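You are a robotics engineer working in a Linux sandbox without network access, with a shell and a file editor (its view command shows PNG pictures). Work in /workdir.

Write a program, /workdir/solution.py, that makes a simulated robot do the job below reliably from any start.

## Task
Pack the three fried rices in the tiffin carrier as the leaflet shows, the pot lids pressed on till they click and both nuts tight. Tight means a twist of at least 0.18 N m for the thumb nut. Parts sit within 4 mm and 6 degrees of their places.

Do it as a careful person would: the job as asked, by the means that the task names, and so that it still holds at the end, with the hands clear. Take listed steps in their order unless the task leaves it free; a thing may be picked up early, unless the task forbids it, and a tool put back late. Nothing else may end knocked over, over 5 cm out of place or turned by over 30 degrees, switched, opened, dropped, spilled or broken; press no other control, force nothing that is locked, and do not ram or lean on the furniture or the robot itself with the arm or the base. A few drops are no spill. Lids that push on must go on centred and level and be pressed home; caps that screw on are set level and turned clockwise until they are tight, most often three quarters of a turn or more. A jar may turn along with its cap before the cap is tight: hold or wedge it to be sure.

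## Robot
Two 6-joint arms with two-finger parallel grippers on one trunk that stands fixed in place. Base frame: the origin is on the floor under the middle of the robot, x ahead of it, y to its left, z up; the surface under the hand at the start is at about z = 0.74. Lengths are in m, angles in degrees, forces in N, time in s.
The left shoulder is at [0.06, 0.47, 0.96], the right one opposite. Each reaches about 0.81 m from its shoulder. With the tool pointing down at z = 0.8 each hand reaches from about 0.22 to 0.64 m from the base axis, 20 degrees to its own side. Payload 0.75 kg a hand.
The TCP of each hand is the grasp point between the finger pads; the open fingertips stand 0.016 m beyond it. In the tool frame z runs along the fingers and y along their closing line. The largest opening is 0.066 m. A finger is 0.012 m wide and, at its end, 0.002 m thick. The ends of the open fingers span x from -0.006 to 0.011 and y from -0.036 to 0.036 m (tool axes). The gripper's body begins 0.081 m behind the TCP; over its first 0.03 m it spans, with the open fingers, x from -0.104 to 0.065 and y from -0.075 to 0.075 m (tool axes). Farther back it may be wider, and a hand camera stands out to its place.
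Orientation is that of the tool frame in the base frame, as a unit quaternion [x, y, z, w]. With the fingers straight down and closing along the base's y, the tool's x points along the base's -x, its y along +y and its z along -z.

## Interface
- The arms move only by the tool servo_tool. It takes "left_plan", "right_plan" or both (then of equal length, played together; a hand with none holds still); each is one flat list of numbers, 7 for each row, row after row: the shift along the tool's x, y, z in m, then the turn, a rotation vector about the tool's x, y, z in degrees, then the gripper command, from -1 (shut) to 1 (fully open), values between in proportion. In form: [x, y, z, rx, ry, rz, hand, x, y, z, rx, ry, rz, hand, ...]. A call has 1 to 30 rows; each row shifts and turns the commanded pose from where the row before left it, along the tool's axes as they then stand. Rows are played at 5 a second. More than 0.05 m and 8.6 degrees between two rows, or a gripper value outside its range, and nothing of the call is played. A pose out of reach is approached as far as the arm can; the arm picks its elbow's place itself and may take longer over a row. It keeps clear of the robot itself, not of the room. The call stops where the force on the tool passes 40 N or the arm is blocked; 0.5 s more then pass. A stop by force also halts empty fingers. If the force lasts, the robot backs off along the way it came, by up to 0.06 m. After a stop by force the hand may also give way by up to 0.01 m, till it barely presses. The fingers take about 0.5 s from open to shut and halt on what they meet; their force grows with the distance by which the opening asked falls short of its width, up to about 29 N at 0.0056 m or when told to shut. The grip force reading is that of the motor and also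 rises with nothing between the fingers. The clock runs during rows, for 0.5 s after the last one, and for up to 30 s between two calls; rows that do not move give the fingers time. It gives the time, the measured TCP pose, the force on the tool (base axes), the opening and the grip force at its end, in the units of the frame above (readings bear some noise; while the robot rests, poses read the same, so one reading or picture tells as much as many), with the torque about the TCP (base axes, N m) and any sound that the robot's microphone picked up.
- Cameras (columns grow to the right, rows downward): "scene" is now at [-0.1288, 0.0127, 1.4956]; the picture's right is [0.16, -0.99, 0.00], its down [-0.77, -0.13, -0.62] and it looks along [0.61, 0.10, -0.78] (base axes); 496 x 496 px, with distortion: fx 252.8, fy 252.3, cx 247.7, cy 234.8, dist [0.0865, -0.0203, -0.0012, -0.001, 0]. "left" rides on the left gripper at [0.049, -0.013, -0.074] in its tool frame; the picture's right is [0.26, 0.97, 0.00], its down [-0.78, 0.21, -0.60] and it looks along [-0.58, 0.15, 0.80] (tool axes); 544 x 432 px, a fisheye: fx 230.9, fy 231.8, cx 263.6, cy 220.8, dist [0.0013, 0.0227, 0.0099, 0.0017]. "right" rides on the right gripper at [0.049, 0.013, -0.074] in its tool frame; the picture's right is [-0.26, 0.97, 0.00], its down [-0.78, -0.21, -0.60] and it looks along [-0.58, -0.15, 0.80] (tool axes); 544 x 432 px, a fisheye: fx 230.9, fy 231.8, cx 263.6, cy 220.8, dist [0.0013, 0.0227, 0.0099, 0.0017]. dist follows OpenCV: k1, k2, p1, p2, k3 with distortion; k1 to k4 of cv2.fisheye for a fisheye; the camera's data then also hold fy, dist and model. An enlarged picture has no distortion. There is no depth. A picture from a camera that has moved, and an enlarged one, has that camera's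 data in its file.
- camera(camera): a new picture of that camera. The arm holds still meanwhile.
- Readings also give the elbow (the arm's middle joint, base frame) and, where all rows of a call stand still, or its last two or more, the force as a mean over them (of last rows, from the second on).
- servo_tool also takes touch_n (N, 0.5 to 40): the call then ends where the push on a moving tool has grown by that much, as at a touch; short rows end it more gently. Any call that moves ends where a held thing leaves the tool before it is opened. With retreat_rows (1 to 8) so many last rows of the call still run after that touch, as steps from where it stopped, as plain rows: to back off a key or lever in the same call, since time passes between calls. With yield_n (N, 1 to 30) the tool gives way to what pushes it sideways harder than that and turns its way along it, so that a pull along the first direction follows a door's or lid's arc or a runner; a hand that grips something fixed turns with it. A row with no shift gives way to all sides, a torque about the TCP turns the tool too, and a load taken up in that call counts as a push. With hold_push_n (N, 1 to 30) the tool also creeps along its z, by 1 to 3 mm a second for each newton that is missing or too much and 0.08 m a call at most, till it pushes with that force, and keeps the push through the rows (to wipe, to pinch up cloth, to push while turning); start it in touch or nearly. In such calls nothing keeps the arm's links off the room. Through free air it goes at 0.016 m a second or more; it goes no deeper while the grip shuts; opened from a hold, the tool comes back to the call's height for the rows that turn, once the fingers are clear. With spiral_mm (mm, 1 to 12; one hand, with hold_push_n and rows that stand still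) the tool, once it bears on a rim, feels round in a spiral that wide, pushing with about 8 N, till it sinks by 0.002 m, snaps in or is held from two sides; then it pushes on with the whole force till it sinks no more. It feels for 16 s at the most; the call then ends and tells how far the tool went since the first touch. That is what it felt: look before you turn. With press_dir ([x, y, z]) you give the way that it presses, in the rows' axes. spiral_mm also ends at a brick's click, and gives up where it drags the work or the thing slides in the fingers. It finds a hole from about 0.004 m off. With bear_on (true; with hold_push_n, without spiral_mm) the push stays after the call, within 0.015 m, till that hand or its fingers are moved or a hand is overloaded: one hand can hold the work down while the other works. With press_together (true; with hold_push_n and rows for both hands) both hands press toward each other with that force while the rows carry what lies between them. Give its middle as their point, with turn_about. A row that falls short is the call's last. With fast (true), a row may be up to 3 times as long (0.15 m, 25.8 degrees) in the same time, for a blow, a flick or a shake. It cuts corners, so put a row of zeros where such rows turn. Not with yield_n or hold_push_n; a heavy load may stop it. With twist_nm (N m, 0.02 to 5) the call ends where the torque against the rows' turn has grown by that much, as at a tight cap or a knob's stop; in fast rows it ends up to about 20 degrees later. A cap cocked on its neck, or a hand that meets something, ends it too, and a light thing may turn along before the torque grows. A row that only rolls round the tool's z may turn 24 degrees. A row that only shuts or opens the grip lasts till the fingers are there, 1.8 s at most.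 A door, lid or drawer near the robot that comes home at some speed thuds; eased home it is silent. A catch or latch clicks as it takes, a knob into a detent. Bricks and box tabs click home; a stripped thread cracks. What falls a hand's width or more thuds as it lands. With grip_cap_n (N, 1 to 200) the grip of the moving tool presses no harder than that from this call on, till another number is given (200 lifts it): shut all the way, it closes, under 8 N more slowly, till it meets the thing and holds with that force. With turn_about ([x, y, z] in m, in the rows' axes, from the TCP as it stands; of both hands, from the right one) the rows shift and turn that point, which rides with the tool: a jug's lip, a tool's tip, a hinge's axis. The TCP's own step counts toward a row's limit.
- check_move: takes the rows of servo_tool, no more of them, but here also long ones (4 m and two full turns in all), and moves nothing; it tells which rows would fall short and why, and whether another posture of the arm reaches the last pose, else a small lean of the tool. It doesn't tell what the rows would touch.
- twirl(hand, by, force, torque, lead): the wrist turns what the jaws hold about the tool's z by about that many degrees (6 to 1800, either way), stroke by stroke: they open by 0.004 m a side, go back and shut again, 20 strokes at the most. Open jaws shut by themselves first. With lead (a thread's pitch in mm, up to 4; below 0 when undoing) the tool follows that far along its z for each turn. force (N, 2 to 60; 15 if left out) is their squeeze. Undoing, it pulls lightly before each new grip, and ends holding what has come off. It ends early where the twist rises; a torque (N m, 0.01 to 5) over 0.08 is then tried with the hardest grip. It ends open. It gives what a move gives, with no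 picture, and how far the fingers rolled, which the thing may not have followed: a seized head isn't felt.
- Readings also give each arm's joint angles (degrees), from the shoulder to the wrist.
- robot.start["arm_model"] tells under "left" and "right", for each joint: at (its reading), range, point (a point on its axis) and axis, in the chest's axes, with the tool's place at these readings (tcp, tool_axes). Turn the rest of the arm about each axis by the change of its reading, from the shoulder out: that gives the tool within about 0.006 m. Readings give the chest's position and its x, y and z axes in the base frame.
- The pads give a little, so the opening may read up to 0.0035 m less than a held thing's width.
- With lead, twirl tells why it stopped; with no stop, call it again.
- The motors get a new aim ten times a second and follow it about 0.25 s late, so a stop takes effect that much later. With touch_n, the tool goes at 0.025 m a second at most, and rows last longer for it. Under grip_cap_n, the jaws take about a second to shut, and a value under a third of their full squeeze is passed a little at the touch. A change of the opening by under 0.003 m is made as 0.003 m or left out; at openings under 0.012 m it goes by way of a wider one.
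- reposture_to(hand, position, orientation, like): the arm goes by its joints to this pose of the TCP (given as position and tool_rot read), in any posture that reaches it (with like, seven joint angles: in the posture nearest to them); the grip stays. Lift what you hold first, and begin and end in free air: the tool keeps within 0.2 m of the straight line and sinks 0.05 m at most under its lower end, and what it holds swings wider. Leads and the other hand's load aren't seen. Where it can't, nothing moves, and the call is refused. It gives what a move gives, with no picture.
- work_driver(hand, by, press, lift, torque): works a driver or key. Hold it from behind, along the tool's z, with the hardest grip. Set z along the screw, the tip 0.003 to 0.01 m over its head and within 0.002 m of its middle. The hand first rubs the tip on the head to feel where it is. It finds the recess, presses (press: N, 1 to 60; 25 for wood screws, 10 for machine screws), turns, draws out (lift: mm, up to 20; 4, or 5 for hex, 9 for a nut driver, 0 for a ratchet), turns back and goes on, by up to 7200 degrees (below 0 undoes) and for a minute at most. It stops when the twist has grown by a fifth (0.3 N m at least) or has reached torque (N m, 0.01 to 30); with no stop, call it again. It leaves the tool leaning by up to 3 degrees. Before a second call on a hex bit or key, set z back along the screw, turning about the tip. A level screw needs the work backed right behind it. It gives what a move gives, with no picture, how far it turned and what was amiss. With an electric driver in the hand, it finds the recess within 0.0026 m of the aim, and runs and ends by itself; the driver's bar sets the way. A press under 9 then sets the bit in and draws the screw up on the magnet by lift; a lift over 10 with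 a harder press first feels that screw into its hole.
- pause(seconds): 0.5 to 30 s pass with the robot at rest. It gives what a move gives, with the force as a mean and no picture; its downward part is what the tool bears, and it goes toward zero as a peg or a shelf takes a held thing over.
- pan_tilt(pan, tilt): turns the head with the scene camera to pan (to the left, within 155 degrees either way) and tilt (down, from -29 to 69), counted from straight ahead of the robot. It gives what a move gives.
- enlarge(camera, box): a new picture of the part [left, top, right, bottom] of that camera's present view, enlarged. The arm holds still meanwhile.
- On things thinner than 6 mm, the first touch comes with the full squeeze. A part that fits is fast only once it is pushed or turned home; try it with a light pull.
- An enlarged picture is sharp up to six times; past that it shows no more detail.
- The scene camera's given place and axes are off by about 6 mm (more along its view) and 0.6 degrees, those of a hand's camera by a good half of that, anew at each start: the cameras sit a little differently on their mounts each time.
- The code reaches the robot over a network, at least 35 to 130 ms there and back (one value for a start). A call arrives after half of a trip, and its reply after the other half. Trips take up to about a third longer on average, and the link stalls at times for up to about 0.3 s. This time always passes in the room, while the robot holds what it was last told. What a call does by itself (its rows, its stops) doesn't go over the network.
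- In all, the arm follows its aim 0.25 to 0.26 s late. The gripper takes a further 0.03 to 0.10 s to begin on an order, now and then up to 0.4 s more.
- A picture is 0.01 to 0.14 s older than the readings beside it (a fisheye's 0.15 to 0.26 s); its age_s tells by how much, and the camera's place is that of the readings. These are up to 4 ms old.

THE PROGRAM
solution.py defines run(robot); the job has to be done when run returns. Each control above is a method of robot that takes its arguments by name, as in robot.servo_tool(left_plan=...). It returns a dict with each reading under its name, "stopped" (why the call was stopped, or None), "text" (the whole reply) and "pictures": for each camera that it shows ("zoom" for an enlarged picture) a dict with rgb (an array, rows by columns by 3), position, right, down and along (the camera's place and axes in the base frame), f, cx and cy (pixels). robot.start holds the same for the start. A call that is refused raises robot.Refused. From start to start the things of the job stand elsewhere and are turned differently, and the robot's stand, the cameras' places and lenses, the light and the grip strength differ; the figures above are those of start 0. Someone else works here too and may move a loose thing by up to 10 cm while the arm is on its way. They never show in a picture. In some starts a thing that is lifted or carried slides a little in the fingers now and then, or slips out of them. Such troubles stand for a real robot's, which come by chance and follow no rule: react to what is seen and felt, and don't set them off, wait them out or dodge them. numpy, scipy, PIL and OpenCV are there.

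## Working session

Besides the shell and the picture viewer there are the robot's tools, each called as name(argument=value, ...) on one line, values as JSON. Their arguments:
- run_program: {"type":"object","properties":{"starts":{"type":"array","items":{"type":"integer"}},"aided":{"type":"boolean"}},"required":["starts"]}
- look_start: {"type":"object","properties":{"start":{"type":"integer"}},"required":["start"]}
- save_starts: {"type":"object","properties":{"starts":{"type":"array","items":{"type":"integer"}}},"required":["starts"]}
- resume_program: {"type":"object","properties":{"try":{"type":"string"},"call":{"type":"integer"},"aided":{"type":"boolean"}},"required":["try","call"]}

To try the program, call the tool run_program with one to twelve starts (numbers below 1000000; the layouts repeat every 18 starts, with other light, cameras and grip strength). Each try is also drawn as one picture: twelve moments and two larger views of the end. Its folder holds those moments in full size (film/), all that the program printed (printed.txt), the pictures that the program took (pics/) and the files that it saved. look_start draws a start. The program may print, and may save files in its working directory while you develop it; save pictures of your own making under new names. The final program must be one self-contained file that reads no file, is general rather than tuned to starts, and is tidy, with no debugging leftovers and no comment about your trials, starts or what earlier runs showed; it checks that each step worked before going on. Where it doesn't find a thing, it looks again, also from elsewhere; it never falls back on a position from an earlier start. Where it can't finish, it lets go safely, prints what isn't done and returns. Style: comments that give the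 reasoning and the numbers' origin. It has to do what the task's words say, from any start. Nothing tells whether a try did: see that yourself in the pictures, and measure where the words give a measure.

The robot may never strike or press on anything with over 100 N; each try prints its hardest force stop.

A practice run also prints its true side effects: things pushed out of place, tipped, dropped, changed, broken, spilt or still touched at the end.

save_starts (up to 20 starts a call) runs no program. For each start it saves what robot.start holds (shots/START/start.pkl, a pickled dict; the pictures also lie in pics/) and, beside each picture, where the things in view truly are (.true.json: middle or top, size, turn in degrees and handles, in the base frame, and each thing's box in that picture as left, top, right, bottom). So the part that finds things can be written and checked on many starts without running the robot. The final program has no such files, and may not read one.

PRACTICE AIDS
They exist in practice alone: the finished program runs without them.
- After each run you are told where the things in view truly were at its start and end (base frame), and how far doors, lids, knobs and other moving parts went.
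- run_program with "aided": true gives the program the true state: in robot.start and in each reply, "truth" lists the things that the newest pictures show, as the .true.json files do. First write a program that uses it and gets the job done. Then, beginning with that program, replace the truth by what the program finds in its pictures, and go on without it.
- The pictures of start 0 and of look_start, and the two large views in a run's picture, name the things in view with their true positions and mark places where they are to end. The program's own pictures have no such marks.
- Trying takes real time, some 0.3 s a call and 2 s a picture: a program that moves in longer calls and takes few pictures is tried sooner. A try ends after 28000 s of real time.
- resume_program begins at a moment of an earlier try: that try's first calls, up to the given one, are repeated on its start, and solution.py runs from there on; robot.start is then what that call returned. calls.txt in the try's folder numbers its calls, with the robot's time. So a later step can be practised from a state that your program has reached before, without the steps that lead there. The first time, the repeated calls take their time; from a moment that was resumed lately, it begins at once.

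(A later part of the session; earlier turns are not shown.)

```bash
cd /workdir; cat src/80_job.py
```

```text
# ---------------------------------------------------------------- the job
NUT_SEAT = 174.8                                   # on the handle's bar
NUT_OPEN, NUT_LIGHT = 34, 22.5                     # openings that clear a nut, and that hold it with about 15 N


class Job(Handling):
    snaps = 0       # how many had been heard when the last pot went in

    # ---- bringing the frame within reach of both hands
    def in_the_way(self, goal):
        """What the frame would touch on its straight way to goal, and the ground that it covers."""
        swept = np.vstack([self.frame.cloud, apply(goal, self.frame.shape.cloud)])
        clearance = self.clearance([swept])
        return [t for t in self.loose() if clearance(t.cloud).min() < (9 if t.kind == "lid" else 13) * MM], swept

    def nut_strain(self, T):
        """How hard it is for each hand to stand upright over the rod on its side."""
        return sum(self.awkward(arm, tool_at(apply(T, [0, side * ROD * MM, 0.18]), -side * np.pi / 2), 0.03)
                   for arm, side in zip(self.arms, (1, -1)))

    def bring_frame_near(self):
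        nearest = self.board.p[0] - 0.1       # there the frame still stands wholly on the board
        goals = [at(x, y, BOARD_TOP / MM) for x in range(390, 445, 10) for y in range(-20, 45, 10) if x * MM > nearest]
        goals.sort(key=lambda T: self.nut_strain(T) + 8 * norm(T[:2, 3] - [0.39, 0])
                   + sum(1.5 if t.kind == "lid" else 0.5 for t in self.in_the_way(T)[0]))
        if any(norm(twist_to(self.frame.T, goal) * [1, 1, 0, 0, 0, 0.1]) < 8 * MM for goal in goals[:10]):
            return
        for goal in goals[:10]:
            moves = self.plan_clearing(goal)
            if moves is not None:
                for move in moves:
                    self.set_aside(*move)
                return self.drag(goal)
        raise Trouble("no room for the frame within reach")

    def plan_clearing(self, goal):
        """The moves that make way for the frame and leave everything where a hand can
        still get at it, or None. They are only thought through here."""
        things, swept = self.in_the_way(goal)
        swept = np.vstack([swept + 6 * MM * heading(a) for a in range(6)])
        real, moves = {t: t.T for t in self.things}, []
        try:
            for thing in sorted(self.loose(), key=lambda t: ["handle", "lid", t.kind].index(t.kind)):
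                later = partial(self.pick_later, goal, thing)
                if thing in things or norm(thing.p - goal[:3, 3]) < 0.25 and thing.kind not in CUTLERY and not later(thing.T):
                    found = self.find_spot(thing, later, keep_free=[swept])
                    if not found:
                        return None
                    moves.append((thing, *found))
                    thing.T = found[1]
            return moves
        finally:
            for thing, T in real.items():
                thing.T = T

    def pick_later(self, goal, thing, start):
        """The Plan to lift a thing from start when the full carrier will stand at goal."""
        real = self.things
        self.things = [t for t in real if t is not self.frame] + [Thing("frame", goal)]
        self.things += [Thing("tier", goal @ at(0, 0, z)) for z in TIERS.values()]
        plan, self.things = self.plan(thing, start, start, 0.03), real
        return plan

    def drag(self, goal):
        """Pinch the frame's ring and pull it over the board. The ring is taken where
        the pull passes through the frame's middle of weight, so that it does not swing round."""
        frame = self.frame
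        way, weight = unit(goal[:3, 3] - frame.p), np.array([0.015, 0, 0])
        own = Room([Thing("frame", pose())])
        choices = [(cost + 4 * (1 - way @ frame.T[:3, :3] @ unit((apply(G, TIPS) - weight) * [1, 1, 0])) * 4, G)
                   for cost, G in grasps("frame")
                   if min(own.gap(BODY, raised(G, h)) for h in (0, 0.03)) > 9 * MM and own.gap(fingers(16), raised(G, 0.012)) > 6 * MM]
        plan = self.plan(frame, frame.T, goal, 0.03, choices)
        if not plan:
            raise Trouble("the frame cannot be reached")
        arm = plan.arm
        self.grab(arm, frame, plan.grasp)
        for _ in range(8):
            rest = twist_to(frame.T, goal)
            if norm(rest[:2]) < 4 * MM and abs(rest[5]) < rad(4):
                break
            before, share = arm.T, min(1, 0.045 / norm(rest[:2]))
            target = twisted(arm.T, rest * [share, share, 0, 0, 0, 0.7], frame.p)
            target[2, 3] = (frame.T @ plan.grasp)[2, 3]
            arm.line(target, 0.006, free=False, force=2.5 * unit(rest[:3] * [1, 1, 0]))
            frame.T = shifted(frame.T, (apply(arm.T, TIPS) - apply(before, TIPS)) * [1, 1, 0])
            self.sight(arm, frame, loose=(6, 5))
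            if arm.width < 2:
                raise Trouble("the frame slipped out of the fingers")
        arm.set_fingers(HOLDS["frame"].opening)
        arm.line(raised(arm.T, 0.03))
        self.look(arm, frame)
        if self.nut_strain(frame.T) == np.inf:
            raise Trouble("the frame is not within reach")

    # ---- fitting a part
    def part(self, kind, colour=None, cost=lambda thing: 0):
        """The thing of this kind that a former try was busy with, else the one that suits best."""
        found = self.loose(kind, colour)
        if not found:
            raise Trouble(f"the {Thing(kind, None, colour=colour)} is not found")
        return self.bound[0] if self.bound and self.bound[0] in found else min(found, key=cost)

    def sits(self, thing, seat, rise=0):
        """Whether the map shows a thing at its seat, or up to rise (mm) over it: well within the 4 mm and
        6 degrees allowed. A nut so near its seat can only be on the rod, so there twice as much will do."""
        off, slack = inv(self.frame.T @ seat) @ thing.T, 2 if thing.kind == "nut" else 1
        return norm(off[:3, 3] - UP * np.clip(off[2, 3], 0, rise * MM)) < slack * 3.5 * MM and tilt_of(off) < slack * rad(4)

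    def fetch(self, thing, seat, approach, choices=None, arms=None):
        """Take a thing so that it can be brought to its seat (in the frame's axes), by way of
        the board if no single grasp will do. Returns the arm that holds it."""
        def onward(start):
            return self.plan(thing, start, self.frame.T @ seat, approach, choices, arms)

        def within_reach(start):
            return self.plan(thing, start, start, 0, arms=arms)

        self.bound = (thing, seat, approach)
        for _ in range(3):
            if thing.kind == "nut" and tilt_of(thing.T) > rad(25):
                self.turn_up(thing)
                if thing in self.missing:
                    self.survey()
                if thing in self.missing:
                    raise Trouble("the nut is not found again")
        for _ in range(3):
            # A small thing that lies askew is set down flat first, so that the fingers can take it squarely.
            askew = tilt_of(thing.T) > rad(6) and thing.kind in SMALL
            plan = None if askew else onward(thing.T)
            if plan or thing.kind in CUTLERY:
                break
            found = self.find_spot(thing, onward, arms)
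            if not found and (askew or not within_reach(thing.T)):
                found = self.find_spot(thing, within_reach, arms)
            if not found:
                break
            self.set_aside(thing, *found)
        if not plan:
            raise Trouble(f"no way to bring the {thing} to its place")
        self.take(plan.arm, thing, plan.grasp)
        return plan.arm

    def bring(self, arm, seat, approach):
        """Carry what the hand holds over its seat. Returns the seat turned as suits the hand."""
        return inv(self.frame.T) @ self.carry(arm, self.frame.T @ seat, approach)

    def insert(self, arm, seat, gates, points, **seeing):
        """Lower what the hand holds toward its seat, past gates: the heights (mm) over the seat
        at which its points could catch on something. Each pass is checked in a picture."""
        thing, tried = arm.held, []

        def tool(height, aside=np.zeros(3), turn=0):
            return shifted(self.frame.T @ seat @ pose(R=rot_z(turn)), UP * height * MM + aside) @ inv(arm.grip)

        def height():
            return (apply(inv(self.frame.T @ seat) @ thing.T, points) - points)[:, 2].max() / MM

        def feel(depth, size):
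            """Bearing lightly on the rim, it is led round, and turned to and fro if it has two holes."""
            a = np.linspace(0, 1, 21)
            swing = rad(0.9) * size * np.sin(7 * np.pi * a) * (len(points) > 1)
            heights = np.interp(a, (0, 0.3), (min(height(), depth + 8), depth))
            return [tool(h, size * (0.4 + 1.8 * s) * MM * heading(4 * np.pi * s), turn) for h, s, turn in zip(heights, a, swing)] + [tool(depth)]

        for _ in range(24):
            if self.sight(arm, self.frame, loose=(2, 1.5), **seeing).support[thing] < 0.3:
                raise Trouble(f"the {thing} is not seen in the hand")
            ahead = [g for g in gates if height() > g - min(3.5, g / 2)]
            if not ahead:
                return
            gate, held_points = max(ahead), apply(arm.grip, points)
            tries, resting, depth = tried.count(gate), height() < gate + 2.5, max(gate - 7, -2)
            if tries == 6:
                break
            if resting and tries % 2 == 0:
                arm.line(raised(arm.T, 9 * MM), 0.005)
                continue
            if not resting:
                far = arm.miss(tool(gate + 7), held_points) > 4 * MM
                arm.settle(tool(gate + 7), 0.9 * MM, held_points)
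                if far:
                    continue
            tried.append(gate)
            if len(points) == 1:
                arm.line(tool(depth), 0.004, free=False)
            if height() > depth + 4:
                arm.follow(feel(depth, 1 + 0.15 * tries), free=False)
        raise Trouble(f"the {thing} does not go in")

    def lower(self, arm, seat, beyond):
        """Go the rest of the way, till the seat bears the thing. Returns False if it hangs
        on the way, which shows in how far the soft arm stays behind."""
        goal = self.frame.T @ seat @ inv(arm.grip)
        for T in blend(arm.T, raised(goal, 0.01), 0.025) if arm.T[2, 3] > goal[2, 3] + 0.02 else ():
            if arm.line(T, 0.008, free=False) or arm.T[2, 3] > T[2, 3] + 8 * MM:
                return False
        arm.line(raised(goal, -beyond), 0.005, free=False)
        return arm.T[2, 3] < goal[2, 3] + 5 * MM

    def seat_it(self, arm, seat, gates, points=((0, 0, 0),), beyond=4 * MM, short=0, **seeing):
        """Put what the hand holds in its seat, or short (mm) of it, and let go."""
        for _ in range(3):
            self.insert(arm, seat, gates, np.array(points) * MM, **seeing)
            if self.lower(arm, raised(seat, short * MM), beyond):
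                return self.let_go(arm)
            arm.line(raised(arm.T, 8 * MM), 0.005)
        raise Trouble(f"the {arm.held} hangs on its way down")

    def check_seated(self, arm, thing, seat, **seeing):
        """A part that was let go must show level at its seat. A tier that hangs on a rod gets up to 0.4."""
        thing.T, thing.level = self.frame.T @ seat, True
        fit = self.look(arm, thing, loose=(1.5, 2), **seeing)
        if fit.support[thing] < (0.5 if thing.kind == "tier" else SURE) or not self.sits(thing, seat):
            raise Trouble(f"the {thing} is not seen in its place", thing)

    def packed(self, thing, seat):
        """From now on it counts as a piece of the carrier. Only a pot has some play there, in its well."""
        off = (inv(self.frame.T @ seat) @ thing.T)[:3, 3] * [1, 1, 0] * (thing.kind in ("pot", "cap"))
        thing.T = self.frame.T @ seat @ pose(off)
        self.carrier.append(thing)

    def pack(self, thing, z, gates, points=((0, 0, 0),), approach=None):
        seat, approach = at(0, 0, z), (approach or gates[0] + 14) * MM
        if not self.sits(thing, seat):
            arm = self.fetch(thing, seat, approach)
            seat = self.bring(arm, seat, approach)
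            # From the hand, one of two holes is mostly hidden. The head sees both.
            afar = [(apply(self.frame.T, UP * 0.13), 0.14)] * (len(points) > 1)
            self.seat_it(arm, seat, gates, points, afar=afar)
            self.check_seated(arm, thing, seat, afar=afar)
        self.packed(thing, seat)

    def pack_tier(self, colour):
        # Its lugs, 40 mm up, have to pass the rods' tips and then their shoulders.
        z = TIERS[colour]
        self.pack(self.part("tier", colour), z, [188 - 40 - z, 171 - 40 - z], [(0, k * ROD, 40) for k in BOTH])

    def pack_pot(self, colour):
        self.pack(self.part("pot", colour), TIERS[colour] + 6, [22], approach=50)
        self.snaps = sum(arm.snaps for arm in self.arms)

    def pack_lid(self):
        self.pack(self.part("lid"), 140.5, [5.5], approach=20)

    def pack_handle(self):
        self.pack(self.part("handle"), 171, [17], [(0, k * ROD, 0) for k in BOTH])

    def pack_cap(self):
        pot = self.carrier[-1]
        seat = inv(self.frame.T) @ pot.T @ at(0, 0, 28.2)
        cap = self.part("cap", cost=lambda t: norm(t.p[:2] - pot.p[:2]) + 0.1 * tilt_of(t.T))

        def clicked():
            return sum(arm.snaps for arm in self.arms) > self.snaps

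        if self.sits(cap, seat, 2):
            _, arm, grasp = self.plan(cap, cap.T, cap.T, 0) or (0, None, None)
            if arm is None:
                raise Trouble("the pot lid cannot be reached")
            self.travel(arm, raised(cap.T @ grasp, 0.025), 0)
        else:
            arm = self.fetch(cap, seat, 24 * MM)
            seat = self.bring(arm, seat, 24 * MM)
            self.seat_it(arm, seat, [6.5], beyond=0)
            arm.set_fingers(0)
        self.check_seated(arm, cap, raised(seat, MM))
        # The shut fingertips press on its middle, harder each time, till it is heard to snap.
        R = arm.T[:3, :3]
        press = pose(apply(cap.T, [0, 0, cap.shape.high[2] + 4.5 * MM * norm(R[:2, 2])]) - R @ TIPS, R)
        arm.settle(raised(press, 6 * MM), 1.2 * MM)
        for force in (6, 12, 18, 24, 28):
            if clicked() or arm.line(raised(press, -4 * MM), 0.004, free=False, force=-force * UP):
                break
        arm.line(raised(press, 0.025))
        self.check_seated(arm, cap, seat)
        if not clicked():
            raise Trouble("the pot lid did not click")
        self.packed(cap, seat)

    # ---- the thumb nuts
    def pack_nut(self, side):
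        arm, seat = self.arms[side < 0], at(0, side * ROD, NUT_SEAT)
        nut = self.part("nut", cost=lambda t: norm(t.p[:2] - arm.shoulder[:2]))
        if not self.sits(nut, seat, 9):
            self.start_nut(self.fetch(nut, seat, 32 * MM, list(grasps("nut", [0])), [arm]), seat)
        self.travel(arm, raised(self.over_rod(seat), 0.025), NUT_OPEN)
        self.screw_down(arm, nut, seat)
        self.packed(nut, seat)

    def start_nut(self, arm, seat):
        """Lower a nut on its rod, whose tip stands 13 mm over the seat, till it meets the thread at 8 mm.

        The tip has about 1 mm of play in the nut's collar, and a miss tips the nut over between the fingers. The
        hand's own camera cannot judge so finely along its line of sight, so the other hand looks across that line."""
        nut = arm.held
        seat = seat @ pose(R=rot_z(yaw_of(self.over_rod(seat, 45 * np.sign(seat[1, 3])) @ arm.grip @ inv(self.frame.T @ seat))))

        def tool(height):
            return self.frame.T @ raised(seat, height * MM) @ inv(arm.grip)

        def measure():
            fit = self.sight(arm, self.frame, loose=(1.5, 1), least=0.25, close=[(nut.p, 0.03)], helper=helper)
            if fit.support[nut] < 0.25 or tilt_of(-tool(0)) > rad(25):
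                raise Trouble("the nut has slipped in the fingers")
            return (nut.p - (self.frame.T @ seat)[:3, 3]) / MM

        def centre(goal):
            for _ in range(7):
                miss = goal - measure()
                if tilt_of(nut.T) > rad(2.5) or norm(miss[:2]) > 3:
                    arm.settle(tool(21), 0.8 * MM, [arm.grip[:3, 3], -0.05 * UP])
                elif norm(miss[:2]) > 0.4 or abs(miss[2]) > 1.8:
                    arm.nudge(miss * MM)
                else:
                    break

        def sinks(depth, most):
            arm.nudge(UP * (tool(depth)[2, 3] - arm.T[2, 3]), free=False)
            off = measure()
            return off[2] < most and norm(off[:2]) < 2.5 and tilt_of(nut.T) < rad(10)

        self.travel(arm, tool(28))
        helper = self.watch(self.other(arm), apply(self.frame.T @ seat, UP * 15 * MM), [100, 110, 120, 132], [20, 27, 35])
        for aside in [np.zeros(3)] * 2 + [0.9 * heading(a) for a in rad([0, 180, 90, 270])]:
            centre(aside + 16 * UP)
            if sinks(9.5, 12.3) and sinks(6, 10.5):
                return self.let_go(arm)
            arm.nudge(UP * (tool(20)[2, 3] - arm.T[2, 3]), free=False)
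        raise Trouble("the nut does not go on its rod")

    def over_rod(self, seat, turn=45):
        """The tool pose with the wrist's axis over a rod and the fingertips 5 mm over the handle's bar.
        Within 45 degrees either way the fingers keep clear of the handle's post."""
        azimuth = yaw_of(self.frame.T) - np.sign(seat[1, 3]) * np.pi / 2 + rad(turn)
        return tool_at(apply(self.frame.T @ seat, UP * 5 * MM), azimuth) @ pose([TIPS[0] - MM, 0, 0])

    def screw_down(self, arm, nut, seat):
        """Run the nut down in quarter turns and tighten it. It has up to 8 mm to go, at 1 mm a turn."""
        height = np.clip((nut.p[2] - (self.frame.T @ seat)[2, 3]) / MM, 0, 8)

        def measure():
            nut.T, nut.level = self.frame.T @ raised(seat, height * MM), False
            fit = self.look(arm, self.frame, nut, close=[(nut.middle, 0.035)], loose=(2, 1))
            if fit.support[nut] < 0.3 or not self.sits(nut, seat, 9):
                raise Trouble("the nut is not seen on its rod", nut)
            return (nut.p[2] - (self.frame.T @ seat)[2, 3]) / MM

        def take_place():
            measure()
            arm.settle(self.over_rod(seat), 1.0 * MM, [TIPS * UP])

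        for _ in range(12):
            take_place()
            for _ in range(5):
                stopped = arm.roll(90, NUT_LIGHT, twist_nm=0.12)
                if stopped:
                    arm.set_fingers(NUT_OPEN)
                    break
                arm.roll(-90, NUT_OPEN)
                height = max(height - 0.25, 0)
            if "torque" in str(stopped) or height == 0:
                take_place()
                tight = self.tighten(arm)
                arm.set_fingers(NUT_OPEN)
                if tight:
                    height = 0
                    if measure() > 3.5:
                        raise Trouble("the nut jams before it is down")
                    return arm.line(raised(arm.T, 0.035))
        raise Trouble("the nut does not get tight")

    @staticmethod
    def tighten(arm):
        """Turn on in small steps with the full grip. Returns False if the nut still runs freely.
        The torque reading holds some 0.05 N m of friction and 0.025 N m of noise, so 0.18 N m
        are sure from one reading of 0.33, or from a run of readings that average 0.24."""
        arm.set_fingers(0)
        readings, turned = [], 0
        while turned < 80:
            step = 1.5 if max(readings[-2:], default=0) > 0.12 else 4
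            arm.roll(step, 0)
            readings, turned = readings + [arm.twist], turned + step
            if readings[-1] >= 0.33 or len(readings) >= 10 and np.mean(readings[-10:]) >= 0.24:
                return True
            if turned > 40 and step == 4 and readings[-1] < 0.12:
                break
        return False

    # ---- the cutlery
    def stow(self, kind, y):
        """Stand a stick or the paddle in its hole in the holder, which is 66 mm deep. Where the
        hand cannot go so low beside the carrier, the thing slides the last 25 mm by itself."""
        seat, gate, arm = at(82, y, 4), 66, self.arms[bool(self.arms[1].held)]
        stops = {short: (raised(seat, short * MM), (gate + 18 - short) * MM) for short in (0, 25)}

        @lru_cache(None)
        def cost(thing, short):
            goal, rise = self.frame.T @ stops[short][0], stops[short][1]
            best = self.best_turn(arm, goal, rise) if arm.held else self.plan(thing, thing.T, goal, rise)
            return best[0] + short / 25 if best else np.inf

        thing = arm.held or self.part(kind, cost=lambda t: min(cost(t, short) for short in stops))
        if not self.sits(thing, seat):
            if not arm.held:
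                arm = self.fetch(thing, *stops[min(stops, key=partial(cost, thing))])
                cost.cache_clear()
            short = min(stops, key=partial(cost, thing))
            seat, hole = raised(self.bring(arm, *stops[short]), -short * MM), apply(self.frame.T, [0.082, y * MM, 0.07])
            self.bound, helper = (thing, seat, 4 * MM), self.watch(self.other(arm), hole, [45, 60, 80, 100], [42])
            self.seat_it(arm, seat, [gate], beyond=0, short=short, close=[(hole + UP * 0.01, 0.035)], helper=helper)
            thing.T = self.frame.T @ seat
            self.sight(arm, thing, loose=(5, 5), least=0.3, helper=helper)      # it leans a little in its hole
        self.carrier.append(thing)

    # ---- when a step goes wrong
    def free_hands(self, keep=CUTLERY):
        """Let go of what is clamped, set down what is carried, and get clear. Cutlery
        would not stand on the board, so it stays in the hand for the next try."""
        for arm in self.arms:
            arm.forget(0.02)
            if arm.held:
                arm.set_fingers(0)
                if not self.grips(arm, arm.held):
                    self.lose(arm.held)
                    arm.held = None
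                elif arm.held.kind not in keep:
                    self.put_back(arm)
            if not arm.held and arm.opening < arm.width - 1:
                arm.set_fingers(min(66, arm.width + 10))
            if arm.T[2, 3] < 0.98:
                arm.line(raised(arm.T, 0.035), free=False)

    def attempt(self, name, step):
        """Do a step. After trouble the hands are freed, the scene is surveyed anew and the step is taken up again."""
        self.fresh, self.bound, self.used, unseen = False, None, (), None
        for tries in range(7):
            try:
                if tries:
                    self.free_hands()
                    self.survey(unseen)
                    unseen = None
                step()
                return True
            except (Trouble, self.robot.Refused) as trouble:
                print(f"{name}: {trouble}")
                unseen = getattr(trouble, "unseen", None) or unseen
        return False

    def set_down_here(self, arm):
        """The last resort: go straight down till something bears the load, and let go."""
        while arm.held and arm.held.cloud[:, 2].min() > BOARD_TOP - 9 * MM:
            T = raised(arm.T, -0.015)
            if arm.line(T, 0.005, free=False) or arm.T[2, 3] > T[2, 3] + 8 * MM:
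                break
        if arm.held:
            self.let_go(arm)

    def withdraw(self, failed):
        """End with empty hands, clear of everything."""
        actions = [partial(self.free_hands, ())] * failed
        for action in actions + [partial(act, arm) for act in (self.set_down_here, self.park) for arm in self.arms]:
            try:
                action()
            except (Trouble, self.robot.Refused) as trouble:
                print(f"withdrawing: {trouble}")


def run(robot):
    job = Job(robot)
    steps = [("finding the parts", job.survey), ("bringing the frame within reach", job.bring_frame_near)]
    for colour in TIERS:
        steps += [(f"the {colour} tier", partial(job.pack_tier, colour)), (f"the {colour} pot", partial(job.pack_pot, colour)),
                  (f"the {colour} pot's lid", job.pack_cap)]
    steps += [("the carrier lid", job.pack_lid), ("the handle", job.pack_handle),
              ("the left nut", partial(job.pack_nut, 1)), ("the right nut", partial(job.pack_nut, -1)),
              ("the first chopstick", partial(job.stow, "stick", 30)), ("the second chopstick", partial(job.stow, "stick", 8)),
              ("the paddle", partial(job.stow, "paddle", -26))]
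    while steps and job.attempt(*steps[0]):
        steps.pop(0)
    job.withdraw(failed=bool(steps))
    print("Not done: " + ", ".join(name for name, _ in steps) if steps else "The carrier is packed.")
```

```bash
cd /workdir; cat src/00_head.py src/50_arm.py src/60_cell.py
```

```text
from collections import namedtuple
from functools import lru_cache, partial
from itertools import product

import cv2
import numpy as np
from scipy.spatial import ConvexHull
from scipy.spatial.transform import Rotation

PIXEL_ORIGIN = 0.5
# ---------------------------------------------------------------- the arms
# Lengths and ranges follow robot.start["arm_model"]. The ranges are cut back so that
# neither the elbow nor the wrist comes near its straight position.
UPPER_ARM, FOREARM, HAND = np.array([0.06, 0, 0.3]), 0.3, 0.1997
RANGE = rad([[-170, -95, 33, -160, 18, -165], [170, 62, 168, 160, 118, 165]])
FRICTION = rad([0.13, 1.05, 0.35, 0.07, 0.18, 0.07])    # how far a moving joint trails its aim
STIFFNESS = np.array([43, 265, 227, 78, 37, 10.0])      # N m per rad, as on arms of this type
# How far the true hand may lie from its readings (standard deviations):
PASSING = spread(1.5, 0.35)     # the part that is new once the arm has moved
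ERRORS = np.r_[rad([1.5, 1.5, 2, 3, 2, 2.5]),           # joint offsets
               rad([0.2, 0.3, 0.5, 1.0, 1.0, 0.1]),     # sag per N m of gravity
               rad(np.full(12, 0.3)),                   # once a turn, as from an eccentric gear
               spread((9, 9, 6), 0.4),                  # the shoulder's seat, with the map's own error
               spread(1.5, 0.3),                        # the hand's seat
               PASSING]


class Trouble(Exception):
    """A step went otherwise than planned, so the scene has to be looked at anew."""

    def __init__(self, text, unseen=None):
        super().__init__(text)
        self.unseen = unseen    # the thing that was not where it was thought to be


class Arm:
    """One arm. q holds its joint readings, T the best estimate of the true tool pose.

    A Kalman filter learns the difference from the hand camera's pictures.
    """

    def __init__(self, robot, name):
        self.robot, self.name = robot, name
        self.shoulder = np.array([0.06, 0.47 if name == "left" else -0.47, 0.96])
        self.errors, self.cov = np.zeros(len(ERRORS)), np.diag(ERRORS ** 2)
        self.friction, self.calibrated = FRICTION.copy(), False
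        self.opening = 66.0                 # as asked, in mm
        self.held = None                    # the thing in the hand
        self.grip = self.anchor = None      # its pose in the tool frame: as last seen, and as taken
        self.snaps = 0                      # how many snaps were heard during this arm's moves
        self.read(robot.start)
        self.aim, self.q_seen = self.fk(self.q), self.q

    def links(self, q):
        """The tool's pose, and a point on each joint's axis with that axis."""
        upper = rot_z(q[0]) @ rot_y(q[1])
        fore = upper @ rot_y(q[2])
        rolled = fore @ rot_z(q[3])
        R = rolled @ rot_y(q[4]) @ rot_z(q[5])
        elbow = self.shoulder + upper @ UPPER_ARM
        wrist = elbow + fore[:, 2] * FOREARM
        return (pose(wrist + R[:, 2] * HAND, R), np.array([self.shoulder, self.shoulder, elbow, wrist, wrist, wrist]),
                np.array([UP, upper[:, 1], upper[:, 1], fore[:, 2], rolled[:, 1], R[:, 2]]))

    def fk(self, q):
        return self.links(q)[0]

    def jacobian(self, q):
        T, points, axes = self.links(q)
        return np.vstack([cross(axes, T[:3, 3] - points).T, axes.T])

    def ik(self, T):
        """Joint angles with the elbow up. Out of reach, the elbow comes out straight."""
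        w = T[:3, 3] - T[:3, 2] * HAND - self.shoulder
        upper, d = norm(UPPER_ARM), norm(w)
        azimuth, drop = np.arctan2(w[1], w[0]), np.arctan2(np.hypot(w[0], w[1]), w[2])
        a, b = (np.arccos(min(1, (u * u + d * d - v * v) / (2 * u * d))) for u, v in ((upper, FOREARM), (FOREARM, upper)))
        shoulder = drop - a - np.arctan2(UPPER_ARM[0], UPPER_ARM[2])
        M = (rot_z(azimuth) @ rot_y(drop + b)).T @ T[:3, :3]
        return np.array([azimuth, shoulder, drop + b - shoulder, np.arctan2(M[1, 2], M[0, 2]),
                         np.arctan2(np.hypot(M[0, 2], M[1, 2]), M[2, 2]), np.arctan2(M[2, 1], -M[2, 0])])

    def strain(self, T, slack=0):
        """How awkward a pose is for the arm: 0 is easy, inf is out of range by over slack degrees."""
        q = self.ik(T)
        room = np.minimum(q - RANGE[0], RANGE[1] - q)
        return np.inf if room.min() < -rad(slack) else (np.maximum(1 - room / rad(25), 0) ** 2).sum() + 0.1 * q[5] ** 2

    # ---- from readings to true poses
    def effects(self, q):
        """How the errors act: on the joints, and as a further twist of the tool."""
        T, points, axes = self.links(q)
        p, R = T[:3, 3], T[:3, :3]
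        # Guessed masses (kg) of upper arm, forearm, hand and load; the filter scales them.
        masses = [(0.8, 1, 0.4 * points[1] + 0.6 * points[2]), (0.75, 2, 0.55 * points[2] + 0.45 * points[3]),
                  (0.9, 5, 0.6 * points[3] + 0.4 * p), (0.25 * (self.held is not None and self.held.kind == "tier"), 5, p)]
        gravity = sum(9.8 * m * (np.arange(6) <= last) * cross(at - points, axes)[:, 2] for m, last, at in masses)
        on_joints = np.hstack([np.diag(v) for v in (np.ones(6), gravity, np.sin(q), np.cos(q))])
        at_shoulder = np.eye(6)
        at_shoulder[:3, 3:] = cross(np.eye(3), p - self.shoulder).T
        return on_joints, np.hstack([at_shoulder, np.kron(np.eye(2), R), np.eye(6)])

    def true_pose(self, q):
        on_joints, on_tool = self.effects(q)
        return twisted(self.fk(q + on_joints @ self.errors[:24]), on_tool @ self.errors[24:])

    def reading_for(self, T):
        q = self.ik(T @ inv(self.T) @ self.fk(self.q))
        for _ in range(3):
            q = self.ik(self.fk(q) @ inv(self.true_pose(q)) @ T)
        return q

    def doubt(self):
        """Covariance of the tool's pose now. Call it once before each learn()."""
        keep = np.ones(len(ERRORS))
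        keep[-6:] = 0.95 * np.exp(-norm(self.q - self.q_seen) / rad(60))
        self.errors = self.errors * keep
        self.cov = self.cov * np.outer(keep, keep) + np.diag((1 - keep ** 2) * ERRORS ** 2)
        self.q_seen = self.q
        self.place(self.q)
        on_joints, on_tool = self.effects(self.q)
        self.H = np.hstack([self.jacobian(self.q + on_joints @ self.errors[:24]) @ on_joints, on_tool])
        return self.H @ self.cov @ self.H.T

    def learn(self, T, cov):
        """Take in a fit that began from doubt() and ended at pose T with covariance cov."""
        before = self.H @ self.cov @ self.H.T
        gain = self.cov @ self.H.T @ np.linalg.inv(before)
        for _ in range(2):
            self.errors = self.errors + gain @ twist_to(self.true_pose(self.q), T)
        self.cov = self.cov - gain @ (before - cov) @ gain.T
        self.place(self.q)

    def forget(self, share):
        """Drop a share of what was learnt, in case a wrong fit has crept in."""
        self.errors = (1 - share) * self.errors
        self.cov = (1 - share) * self.cov + share * np.diag(ERRORS ** 2)
        self.place(self.q)

    def place(self, q):
        self.q, self.T = q, self.true_pose(q)
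        if self.held:
            self.held.T = self.T @ self.grip

    def read(self, reply):
        self.reply, self.width = reply, reply[self.name + "_width"] / MM
        self.snaps += any(sound in str(reply.get("heard")) for sound in ("snap", "click"))
        self.place(self.ik(pose(reply[self.name + "_position"], Rotation.from_quat(reply[self.name + "_tool_rot"]).as_matrix())))

    # ---- moving
    def send(self, aims):
        """Play a list of joint aims. Returns why the robot stopped early, or None."""
        rows, ends = [], []
        for q in aims:
            for T in blend(ends[-1] if ends else self.aim, self.fk(q), 0.049, rad(8.4)):
                step = inv(ends[-1] if ends else self.aim) @ T
                rows.append([*step[:3, 3], *deg(rotvec(step[:3, :3])), self.opening / 33 - 1])
                ends.append(T)
        for k in range(0, len(rows), 30):
            self.read(self.robot.servo_tool(**{self.name + "_plan": np.ravel(rows[k:k + 30]).tolist()}))
            self.aim = ends[k:k + 30][-1]
            if self.reply["stopped"] or "out of reach" in self.reply["text"]:
                self.aim = self.fk(self.q)
                return self.reply["stopped"] or "out of reach"
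        return None

    def follow(self, path, **options):
        """Take the true tool along a list of poses."""
        return self.drive([self.reading_for(T) for T in path], **options)

    def drive(self, readings, free=True, force=(0, 0, 0)):
        """Take the joints through a list of readings, pushing with force (N) on the way.

        Each joint's aim runs ahead by what its friction eats, and returns to the
        middle at the end. After a move through free air the remaining miss corrects
        both that lead and the remembered aim.
        """
        qs = np.array([self.q, *readings])
        way, aims = np.zeros(6), []
        for before, q in zip(qs, qs[1:]):
            way = np.where(np.abs(q - before) > rad(0.02), np.sign(q - before), way)
            lead = way * self.friction + self.jacobian(q)[:3].T @ force / STIFFNESS
            aims += [q + lead] if aims else [before + lead, q + lead]
        stopped = self.send(aims + aims[-1:] + [qs[-1]])
        if stopped and free:
            raise Trouble(f"the {self.name} arm: {stopped}")
        if free:
            miss = self.q - qs[-1]
            chance = np.clip(miss, -rad(0.35), rad(0.35))       # so much may be mere stick and slip
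            self.aim = self.fk(self.q - 0.65 * chance)
            self.friction = np.clip(self.friction - 0.4 * way * chance * FRICTION / FRICTION.max(), 0.6 * FRICTION, 1.4 * FRICTION)
        return stopped

    def line(self, T, step=0.012, **options):
        return self.follow(blend(self.T, T, step), **options)

    def miss(self, T, points=(TIPS,), height=0.3):
        """The largest miss of some points (tool frame); that in height counts less."""
        return norm((apply(self.T, points) - apply(T, points)) * [1, 1, height], axis=1).max()

    def settle(self, T, tolerance=0.9 * MM, points=(TIPS,), step=0.012, height=0.3):
        """Go straight to T and correct by the readings till it is met."""
        for _ in range(4):
            if self.miss(T, points, height) < tolerance:
                break
            self.line(T, step)
            tolerance *= 1.15

    def nudge(self, shift, free=True):
        """Shift what an upright hand holds by some millimetres, more finely than line can.

        Near the shoulder's level the shoulder joint moves it straight up and down, and two wrist
        joints with little friction move it sideways. The other joints stay stuck as they are."""
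        goal = self.held.p + shift
        for _ in range(3 if free else 1):
            rest, q = goal - self.held.p, self.q.copy()
            T, points, axes = self.links(q)
            ways = cross(axes, apply(T, self.grip[:3, 3]) - points)
            if abs(rest[2]) > 1.2 * MM:
                q[[1, 3, 4]] += np.linalg.solve(ways[[1, 3, 4]].T, rest)
            elif norm(rest[:2]) > 0.2 * MM:
                q[[3, 4]] += np.linalg.solve(ways[[3, 4], :2].T, rest[:2])
            else:
                break
            self.drive(np.linspace(self.q, q, 4)[1:], free)

    def roll(self, angle, opening, step=22.5, **options):
        """Set the fingers, then turn the last joint alone, so that the hand stays where it is.
        A positive angle (degrees) is clockwise from above. Returns why it stopped early, or None."""
        n, hand, self.opening = int(np.ceil(abs(angle) / step)), [opening / 33 - 1], opening
        rows = ([0] * 6 + hand) * 2 + ([0] * 5 + [angle / n] + hand) * n
        self.read(self.robot.servo_tool(**{self.name + "_plan": rows}, **options))
        self.aim = self.fk(self.q) if self.reply["stopped"] else self.aim @ pose(R=rot_z(rad(angle)))
        return self.reply["stopped"]

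    @property
    def twist(self):
        """The torque (N m) with which the work resists a clockwise turn."""
        return self.reply[self.name + "_wrist_torque"][2]

    def set_fingers(self, opening):
        """Open or shut (mm) where the hand is."""
        self.opening = opening
        self.send([self.ik(self.aim)] * 2)
# ---------------------------------------------------------------- seeing and finding the way
CLEAR = 0.02            # the room that the hand keeps on its way


def tool_at(point, azimuth, lean=0.0, bank=0.0):
    """The tool pose with the fingertips at point. They lean forward, toward azimuth, about
    their closing line, and are banked about the forward line."""
    R = rot_z(azimuth) @ rot_x(bank) @ rot_y(np.pi - lean)
    return pose(point - R @ TIPS, R)


class Room:
    """Tells how far a hand, or a thing, would be from a set of things."""

    def __init__(self, things):
        self.things = [(t.shape, inv(t.T)) for t in things]
        clouds = [t.cloud for t in things]
        self.cloud = np.vstack(clouds)
        self.low, self.high = (np.array([f(c, 0) for c in clouds]) for f in (np.min, np.max))

    def points_gap(self, points, far):
        gap = far
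        for k in np.flatnonzero(((self.low < points.max(0) + far) & (self.high > points.min(0) - far)).all(1)):
            near = points[((points > self.low[k] - gap) & (points < self.high[k] + gap)).all(1)]
            if len(near):
                gap = min(gap, self.things[k][0].distance(apply(self.things[k][1], near)).min())
        return gap

    def gap(self, shape, T, far=CLEAR):
        points = apply(T, shape.cloud)
        gap = self.points_gap(points, far)
        near = self.cloud[((self.cloud > points.min(0) - gap) & (self.cloud < points.max(0) + gap)).all(1)]
        return min(gap, shape.distance(apply(inv(T), near)).min()) if len(near) else gap

    def arm_gap(self, arm, T):
        """For all but the fingers. Less 4 mm, as it is less well known where these parts are."""
        elbow, wrist = arm.links(arm.ik(T))[1][2:4]
        forearm = self.points_gap(np.linspace(wrist, elbow, 8), CLEAR + 0.04) - 0.04
        return min(forearm, self.gap(BODY, T, CLEAR + 4 * MM) - 4 * MM)


class Cell:
    """The robot and what it knows of the table."""

    def __init__(self, robot):
        self.robot = robot
        self.arms = [Arm(robot, "left"), Arm(robot, "right")]
        self.things = []        # all that has been found, the board too
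        self.carrier = []       # the frame, then the parts that are packed in it
        self.board = self.head = None       # head is the head camera's view, once it is set
        # Walls are kept clear of, but not looked for. Till the board is found, all the room
        # up to the tips of the rods counts as one; then comes the robot's own trunk.
        unknown, trunk = Shape(), Shape()
        unknown.box((150, 900), (-700, 800), (700, 945))
        trunk.box((-200, 180), (-300, 300), (500, 862))
        self.walls = [Thing("wall", pose(), unknown), Thing("wall", pose(), trunk)]
        for arm in self.arms:
            self.find_mount(arm, View(robot.start["pictures"][arm.name]))

    @staticmethod
    def find_mount(arm, view):
        """Where the hand camera truly sits in the tool frame, from the fingers in its picture."""
        given = inv(arm.fk(arm.q)) @ view.T
        hand, found = Thing("hand", pose(), fingers(round(arm.width))), []
        for start in [np.zeros(3), *(np.eye(3) * 5 * MM), *(np.eye(3) * -5 * MM)]:
            view.T = given
            freedom = Freedom([view], view.T[:3, 3], spread(5, 0.35))
            fit = Fit([view], [hand], [freedom])
            fit.move_to(np.linalg.solve(freedom.root, np.r_[start, 0, 0, 0]))
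            fit.search(800).refine()
            found.append((fit.score - 0.003 * fit.x @ fit.x, view.T))
        arm.mount = max(found, key=lambda f: f[0])[1]

    def set_board(self, board):
        """With the board come the table and the leaflet that stands behind it."""
        around = Shape()
        around.box((-400, 600), (-700, 900), (-100, -9))
        around.box((190, 300), (-270, 270), (-9, 350))
        self.board, self.walls[0] = board, Thing("wall", board.T, around)

    def standing(self):
        return [t for t in self.things if all(t is not arm.held for arm in self.arms)]

    def loose(self, kind=None, colour=None):
        return [t for t in self.things if t not in self.carrier and t is not self.board
                and kind in (None, t.kind) and colour in (None, t.colour)]

    def room(self, *without, beside=None):
        """All that stands, but for some things, and the hand of the arm beside with its load."""
        things = [t for t in self.standing() + self.walls if t not in without]
        if beside:
            things += [Thing("hand", beside.T, shape) for shape in (BODY, fingers(round(beside.width)))]
            things += [beside.held] if beside.held else []
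        return Room(things)

    def close_up(self, camera, view, centre, radius):
        """An enlarged picture of a ball in the view, or None where it lies too far out."""
        uv = view.project(np.array([centre]))[0]
        half = max(view.f[0] * radius / norm(centre - view.T[:3, 3]), 32)
        if not view.shows(uv[None], 10)[0] or (view.model == "fisheye" and norm(uv - view.centre) + 1.4 * half > 240):
            return None
        box = np.clip(np.r_[uv - half, uv + half], 0, [view.width, view.height] * 2).round().astype(int)
        return View(self.robot.enlarge(camera=camera, box=box.tolist())["pictures"]["zoom"], view.T)

    def look(self, arm, *targets, close=(), loose=(3, 2), helper=None, afar=()):
        """Take a picture with the hand camera, and fit to it what the hand holds, the
        hand itself and the targets, which may have moved by loose (mm, degrees).

        close and afar list balls (centre, radius) for the hand's and the head's camera to enlarge.
        With a helper, that arm's camera looks too. Returns the fit."""
        arms, held = [arm, helper] if helper else [arm], [arm.held] if arm.held else []
        hands, wide, views, moving = [], [], [], []
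        for a in arms:
            doubt = a.doubt()
            own = [View(self.robot.camera(camera=a.name)["pictures"][a.name], a.T @ a.mount)]
            own += [v for v in (self.close_up(a.name, own[0], *ball) for ball in close) if v]
            hands.append(Thing("hand", a.T, fingers(max(0, round(a.width)))))
            moving.append(Freedom(hands[-1:] + own + held * (a is arm), a.T[:3, 3], doubt))
            wide, views = wide + own[:1], views + own
        heads = [v for v in (self.close_up("scene", self.head, *ball) for ball in afar) if v]
        for view in heads:
            view.screens = [Thing("hand", arm.T, BODY)]
        views, everything = views + heads, self.standing() + held + hands
        groups = [[t] for t in self.loose() if t in self.standing()] + [self.carrier]
        sought = [g for g in groups if set(g) & set(targets)]

        def in_hand(scale):
            """The pads keep a thing centred and square to them, but it can swing about the closing line."""
            axes, swing = np.kron(np.eye(2), hands[0].T[:3, :3]), 1.5 if arm.held.kind in SMALL else 3
            sizes = scale * spread((1.5, 0.5, 1.5), (1.5, swing, 2))
            return Freedom(held, apply(hands[0].T, TIPS), axes @ np.diag(sizes ** 2) @ axes.T)

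        def on_board(group, shift, turn):
            rise, tilt = (0.1, 0.01) if group is self.carrier else (0.5, 0.1) if group[0].level else (shift, 1.5 * turn)
            if group[0].kind in CUTLERY and tilt_of(group[0].T) < rad(20):      # it stands in a hole, with some play
                shift, rise, tilt = shift / 3, shift / 4, turn / 2
            return Freedom(group, group[0].p, spread((shift, shift, rise), (tilt, tilt, turn)))

        def fit_held(grip, scale):
            arm.held.T = hands[0].T @ grip
            fit = Fit(views, held, [in_hand(scale)], everything).search(1000).refine()
            return fit, inv(hands[0].T) @ arm.held.T

        stages = [Fit([v], self.standing(), [m], everything).search().refine((3.0, 1.5)) for v, m in zip(wide, moving)]
        if held:
            # Starting from the pose in which it was taken keeps small errors from adding up.
            # Only where another pose fits clearly better has the thing slid in the fingers.
            usual, slid = fit_held(arm.anchor, 1), fit_held(arm.grip, 3)
            if slid[0].score > usual[0].score + 0.07:
                arm.anchor = slid[1]
                usual = fit_held(arm.anchor, 1)
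            arm.held.T = hands[0].T @ usual[1]
            stages.append(usual[0])
        for group in sought:
            Fit(views, group, [on_board(group, *loose)], everything).search(1000).refine((3.0, 1.5))
        # At last all of it together, so that the errors of the map do not bend the hand's pose.
        x, mapped = np.concatenate([s.x for s in stages]), {t: t.T for g in groups if g not in sought for t in g}
        for stage in stages[:len(arms)]:
            stage.move_to(0 * stage.x)
        if held:
            arm.held.T = hands[0].T @ arm.anchor
            stages[-1].freedoms[0].centre = apply(hands[0].T, TIPS)
        freedoms = [s.freedoms[0] for s in stages] + [on_board(g, *(loose if g in sought else (0.8, 0.5))) for g in groups]
        freedoms += [Freedom([v], v.T[:3, 3], spread(0.5, 0.04)) for v in heads]
        fit = Fit(views, self.standing() + held, freedoms, hands)
        fit.move_to(np.r_[x, np.zeros(len(fit.x) - len(x))])
        fit.refine((3.5, 2.3) * bool(helper) + (2.5,) * len(heads) + (1.5, 1.0, 0.7))
        for thing, T in mapped.items():
            thing.T = T
        if held:
            arm.grip = inv(hands[0].T) @ arm.held.T
        for a, hand, freedom in zip(arms, hands, moving):
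            a.learn(hand.T, freedom.cov)
        return fit

    def sight(self, arm, thing, loose=(3, 2), least=0.35, **seeing):
        """Like look, but the thing has to show. If it does not, it is looked for farther round."""
        before = {t: t.T for t in self.standing()}
        for doubt in (loose, (9, 6)):
            fit = self.look(arm, thing, loose=doubt, **seeing)
            if fit.share(self.carrier if thing in self.carrier else [thing]) >= least:
                return fit
            for t, T in before.items():
                t.T = T
        raise Trouble(f"the {thing} is not seen where it was", thing)

    @staticmethod
    def awkward(arm, T, rise, opening=0, room=None, slack=0):
        """The cost of working at tool pose T and up to rise over it. It is inf where the
        arm's range, or 2 mm of room, is missed by over slack (degrees, mm)."""
        poses = [raised(T, h) for h in np.linspace(0, rise, 2 + int(rise / 0.05))]
        cost = max(arm.strain(P, slack) for P in poses)
        if room and cost < np.inf:
            tips = min(room.gap(fingers(opening), P) for P in poses)
            rest = min(room.arm_gap(arm, P) for P in poses)
            cost += np.inf if min(tips, rest) < (2 - slack) * MM else 2 * (1 - min(2 * tips, rest) / CLEAR) ** 2
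        return cost

    @staticmethod
    def arch(arm, start, goal, level, radius):
        """A way from start to goal: up to level, round the shoulder within radius, and down."""
        def drawn_in(T, radius):
            wrist = T[:3, 3] - T[:3, 2] * HAND - arm.shoulder
            out = norm(wrist[:2]) - min(radius, np.sqrt(max(0.597 ** 2 - wrist[2] ** 2, 0)))
            return shifted(T, -max(out, 0) * unit(wrist * [1, 1, 0]))

        ups = [[drawn_in(P, 1) for P in [T] + blend(T, raised(T, level - T[2, 3]), 0.03)] for T in (start, goal)]
        A, B = (drawn_in(up[-1], radius) for up in ups)
        a, b = (T[:3, 3] - arm.shoulder for T in (A, B))
        a, b = (np.array([np.arctan2(v[1], v[0]), norm(v[:2])]) for v in (a, b))
        # Turning about the vertical keeps a load level. The joints tell which way round it goes.
        change, turn = arm.ik(B) - arm.ik(A), B[:3, :3] @ A[:3, :3].T
        spin = change[0] - change[5] + wrap(yaw_of(turn) - change[0] + change[5])
        rest = rotvec(rot_z(-spin) @ turn)
        n = int(max(norm((b - a) * [0.55, 1]) / 0.035, (abs(spin) + norm(rest)) / rad(7.5))) + 1
        across = []
        for s in np.arange(1, n + 1) / n:
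            azimuth, out = a + s * (b - a)
            p = np.r_[(arm.shoulder + out * heading(azimuth))[:2], level]
            across.append(drawn_in(pose(p, rot_z(s * spin) @ rot(s * rest) @ A[:3, :3]), 1))
        path = [start]
        for T in ups[0][1:] + [A] + across + ups[1][:0:-1] + [goal]:
            if np.abs(T - path[-1]).max() > 1e-5:
                path += blend(path[-1], T, 0.04, rad(8))
        return path[1:] or [goal]

    def other(self, arm):
        return self.arms[arm is self.arms[0]]

    def gaps(self, arm, opening):
        """A function that tells the room round this arm and its load at a tool pose."""
        room = self.room(beside=self.other(arm))
        shape = fingers(round(arm.width if arm.held else max(arm.width, opening)))

        def gap(T):
            load = room.gap(arm.held.shape, T @ arm.grip) if arm.held else CLEAR
            return min(load, room.gap(shape, T), room.arm_gap(arm, T))
        return gap

    def route(self, arm, goal, opening):
        """The lowest arch to goal that keeps clear of everything, or None. Where the
        way straight up is barred, it begins or ends with a short step aside."""
        gap = self.gaps(arm, opening)
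        ends = [(T, gap(T)) for T in (arm.T, goal)]

        def clear(T):   # near its ends, the way need only be as clear as they are
            return gap(T) >= min(CLEAR, *(g + 0.15 * norm(T[:2, 3] - E[:2, 3]) for E, g in ends)) - 3 * MM

        def passable(path):
            qs = np.array([arm.ik(T) for T in path])
            within = (qs[1:] > RANGE[0] - rad(6)).all() and (qs[1:] < RANGE[1] + rad(6)).all()
            return within and np.abs(np.diff(qs, axis=0)).max() < rad(35) and all(clear(T) for T in path[1::2] + path[::2])

        def by_way_of(A, B):
            first, last = (blend(*pair, 0.015) if pair[0] is not pair[1] else [] for pair in ((arm.T, A), (B, goal)))
            rises = np.arange(-int(abs(A[2, 3] - B[2, 3]) / 0.03), 10) * 0.03
            for rise, radius in sorted(product(rises, (0.6, 0.5, 0.4, 0.3)), key=lambda c: abs(c[0]) + (c[0] < 0) - 0.5 * c[1]):
                path = first + self.arch(arm, A, B, max(A[2, 3], B[2, 3]) + rise, radius) + last
                if passable([arm.T] + path):
                    return path
            return None

        def doors(T):
            steps = np.random.default_rng(0).normal([0, 0, 0.02, 0, 0, 0], [0.04, 0.04, 0.02, 0, 0, rad(12)], (60, 6))
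            found = [D for D in (twisted(T, step) for step in steps) if passable([T] + blend(T, D, 0.012))]
            return [T] + sorted(found, key=lambda D: 2 * MM * min(arm.strain(raised(D, 0.04)), 5) - gap(D) - gap(raised(D, 0.05)))[:3]

        path = by_way_of(arm.T, goal)
        for pair in () if path else list(product(doors(arm.T), doors(goal)))[:0:-1]:
            path = path or by_way_of(*pair)
        return path

    def travel(self, arm, goal, opening=None):
        """Go to goal. The other arm makes way first, unless it is at work."""
        if not self.other(arm).held and norm(goal[:2, 3] - arm.shoulder[:2]) > 0.25:
            self.park(self.other(arm))
        opening = arm.opening if opening is None else opening
        path = self.route(arm, goal, opening)
        if not path:
            raise Trouble(f"no clear way for the {arm.name} arm")
        arm.opening = opening
        arm.follow(path)

    def park(self, arm):
        """Beside the robot, where the hand is out of the other's way and of the head's view."""
        place = tool_at(np.array([0.25, 1.17 * arm.shoulder[1], 1.04]), 0.0)
        if norm(arm.T[:3, 3] - place[:3, 3]) > 0.04:
            self.travel(arm, place)
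```

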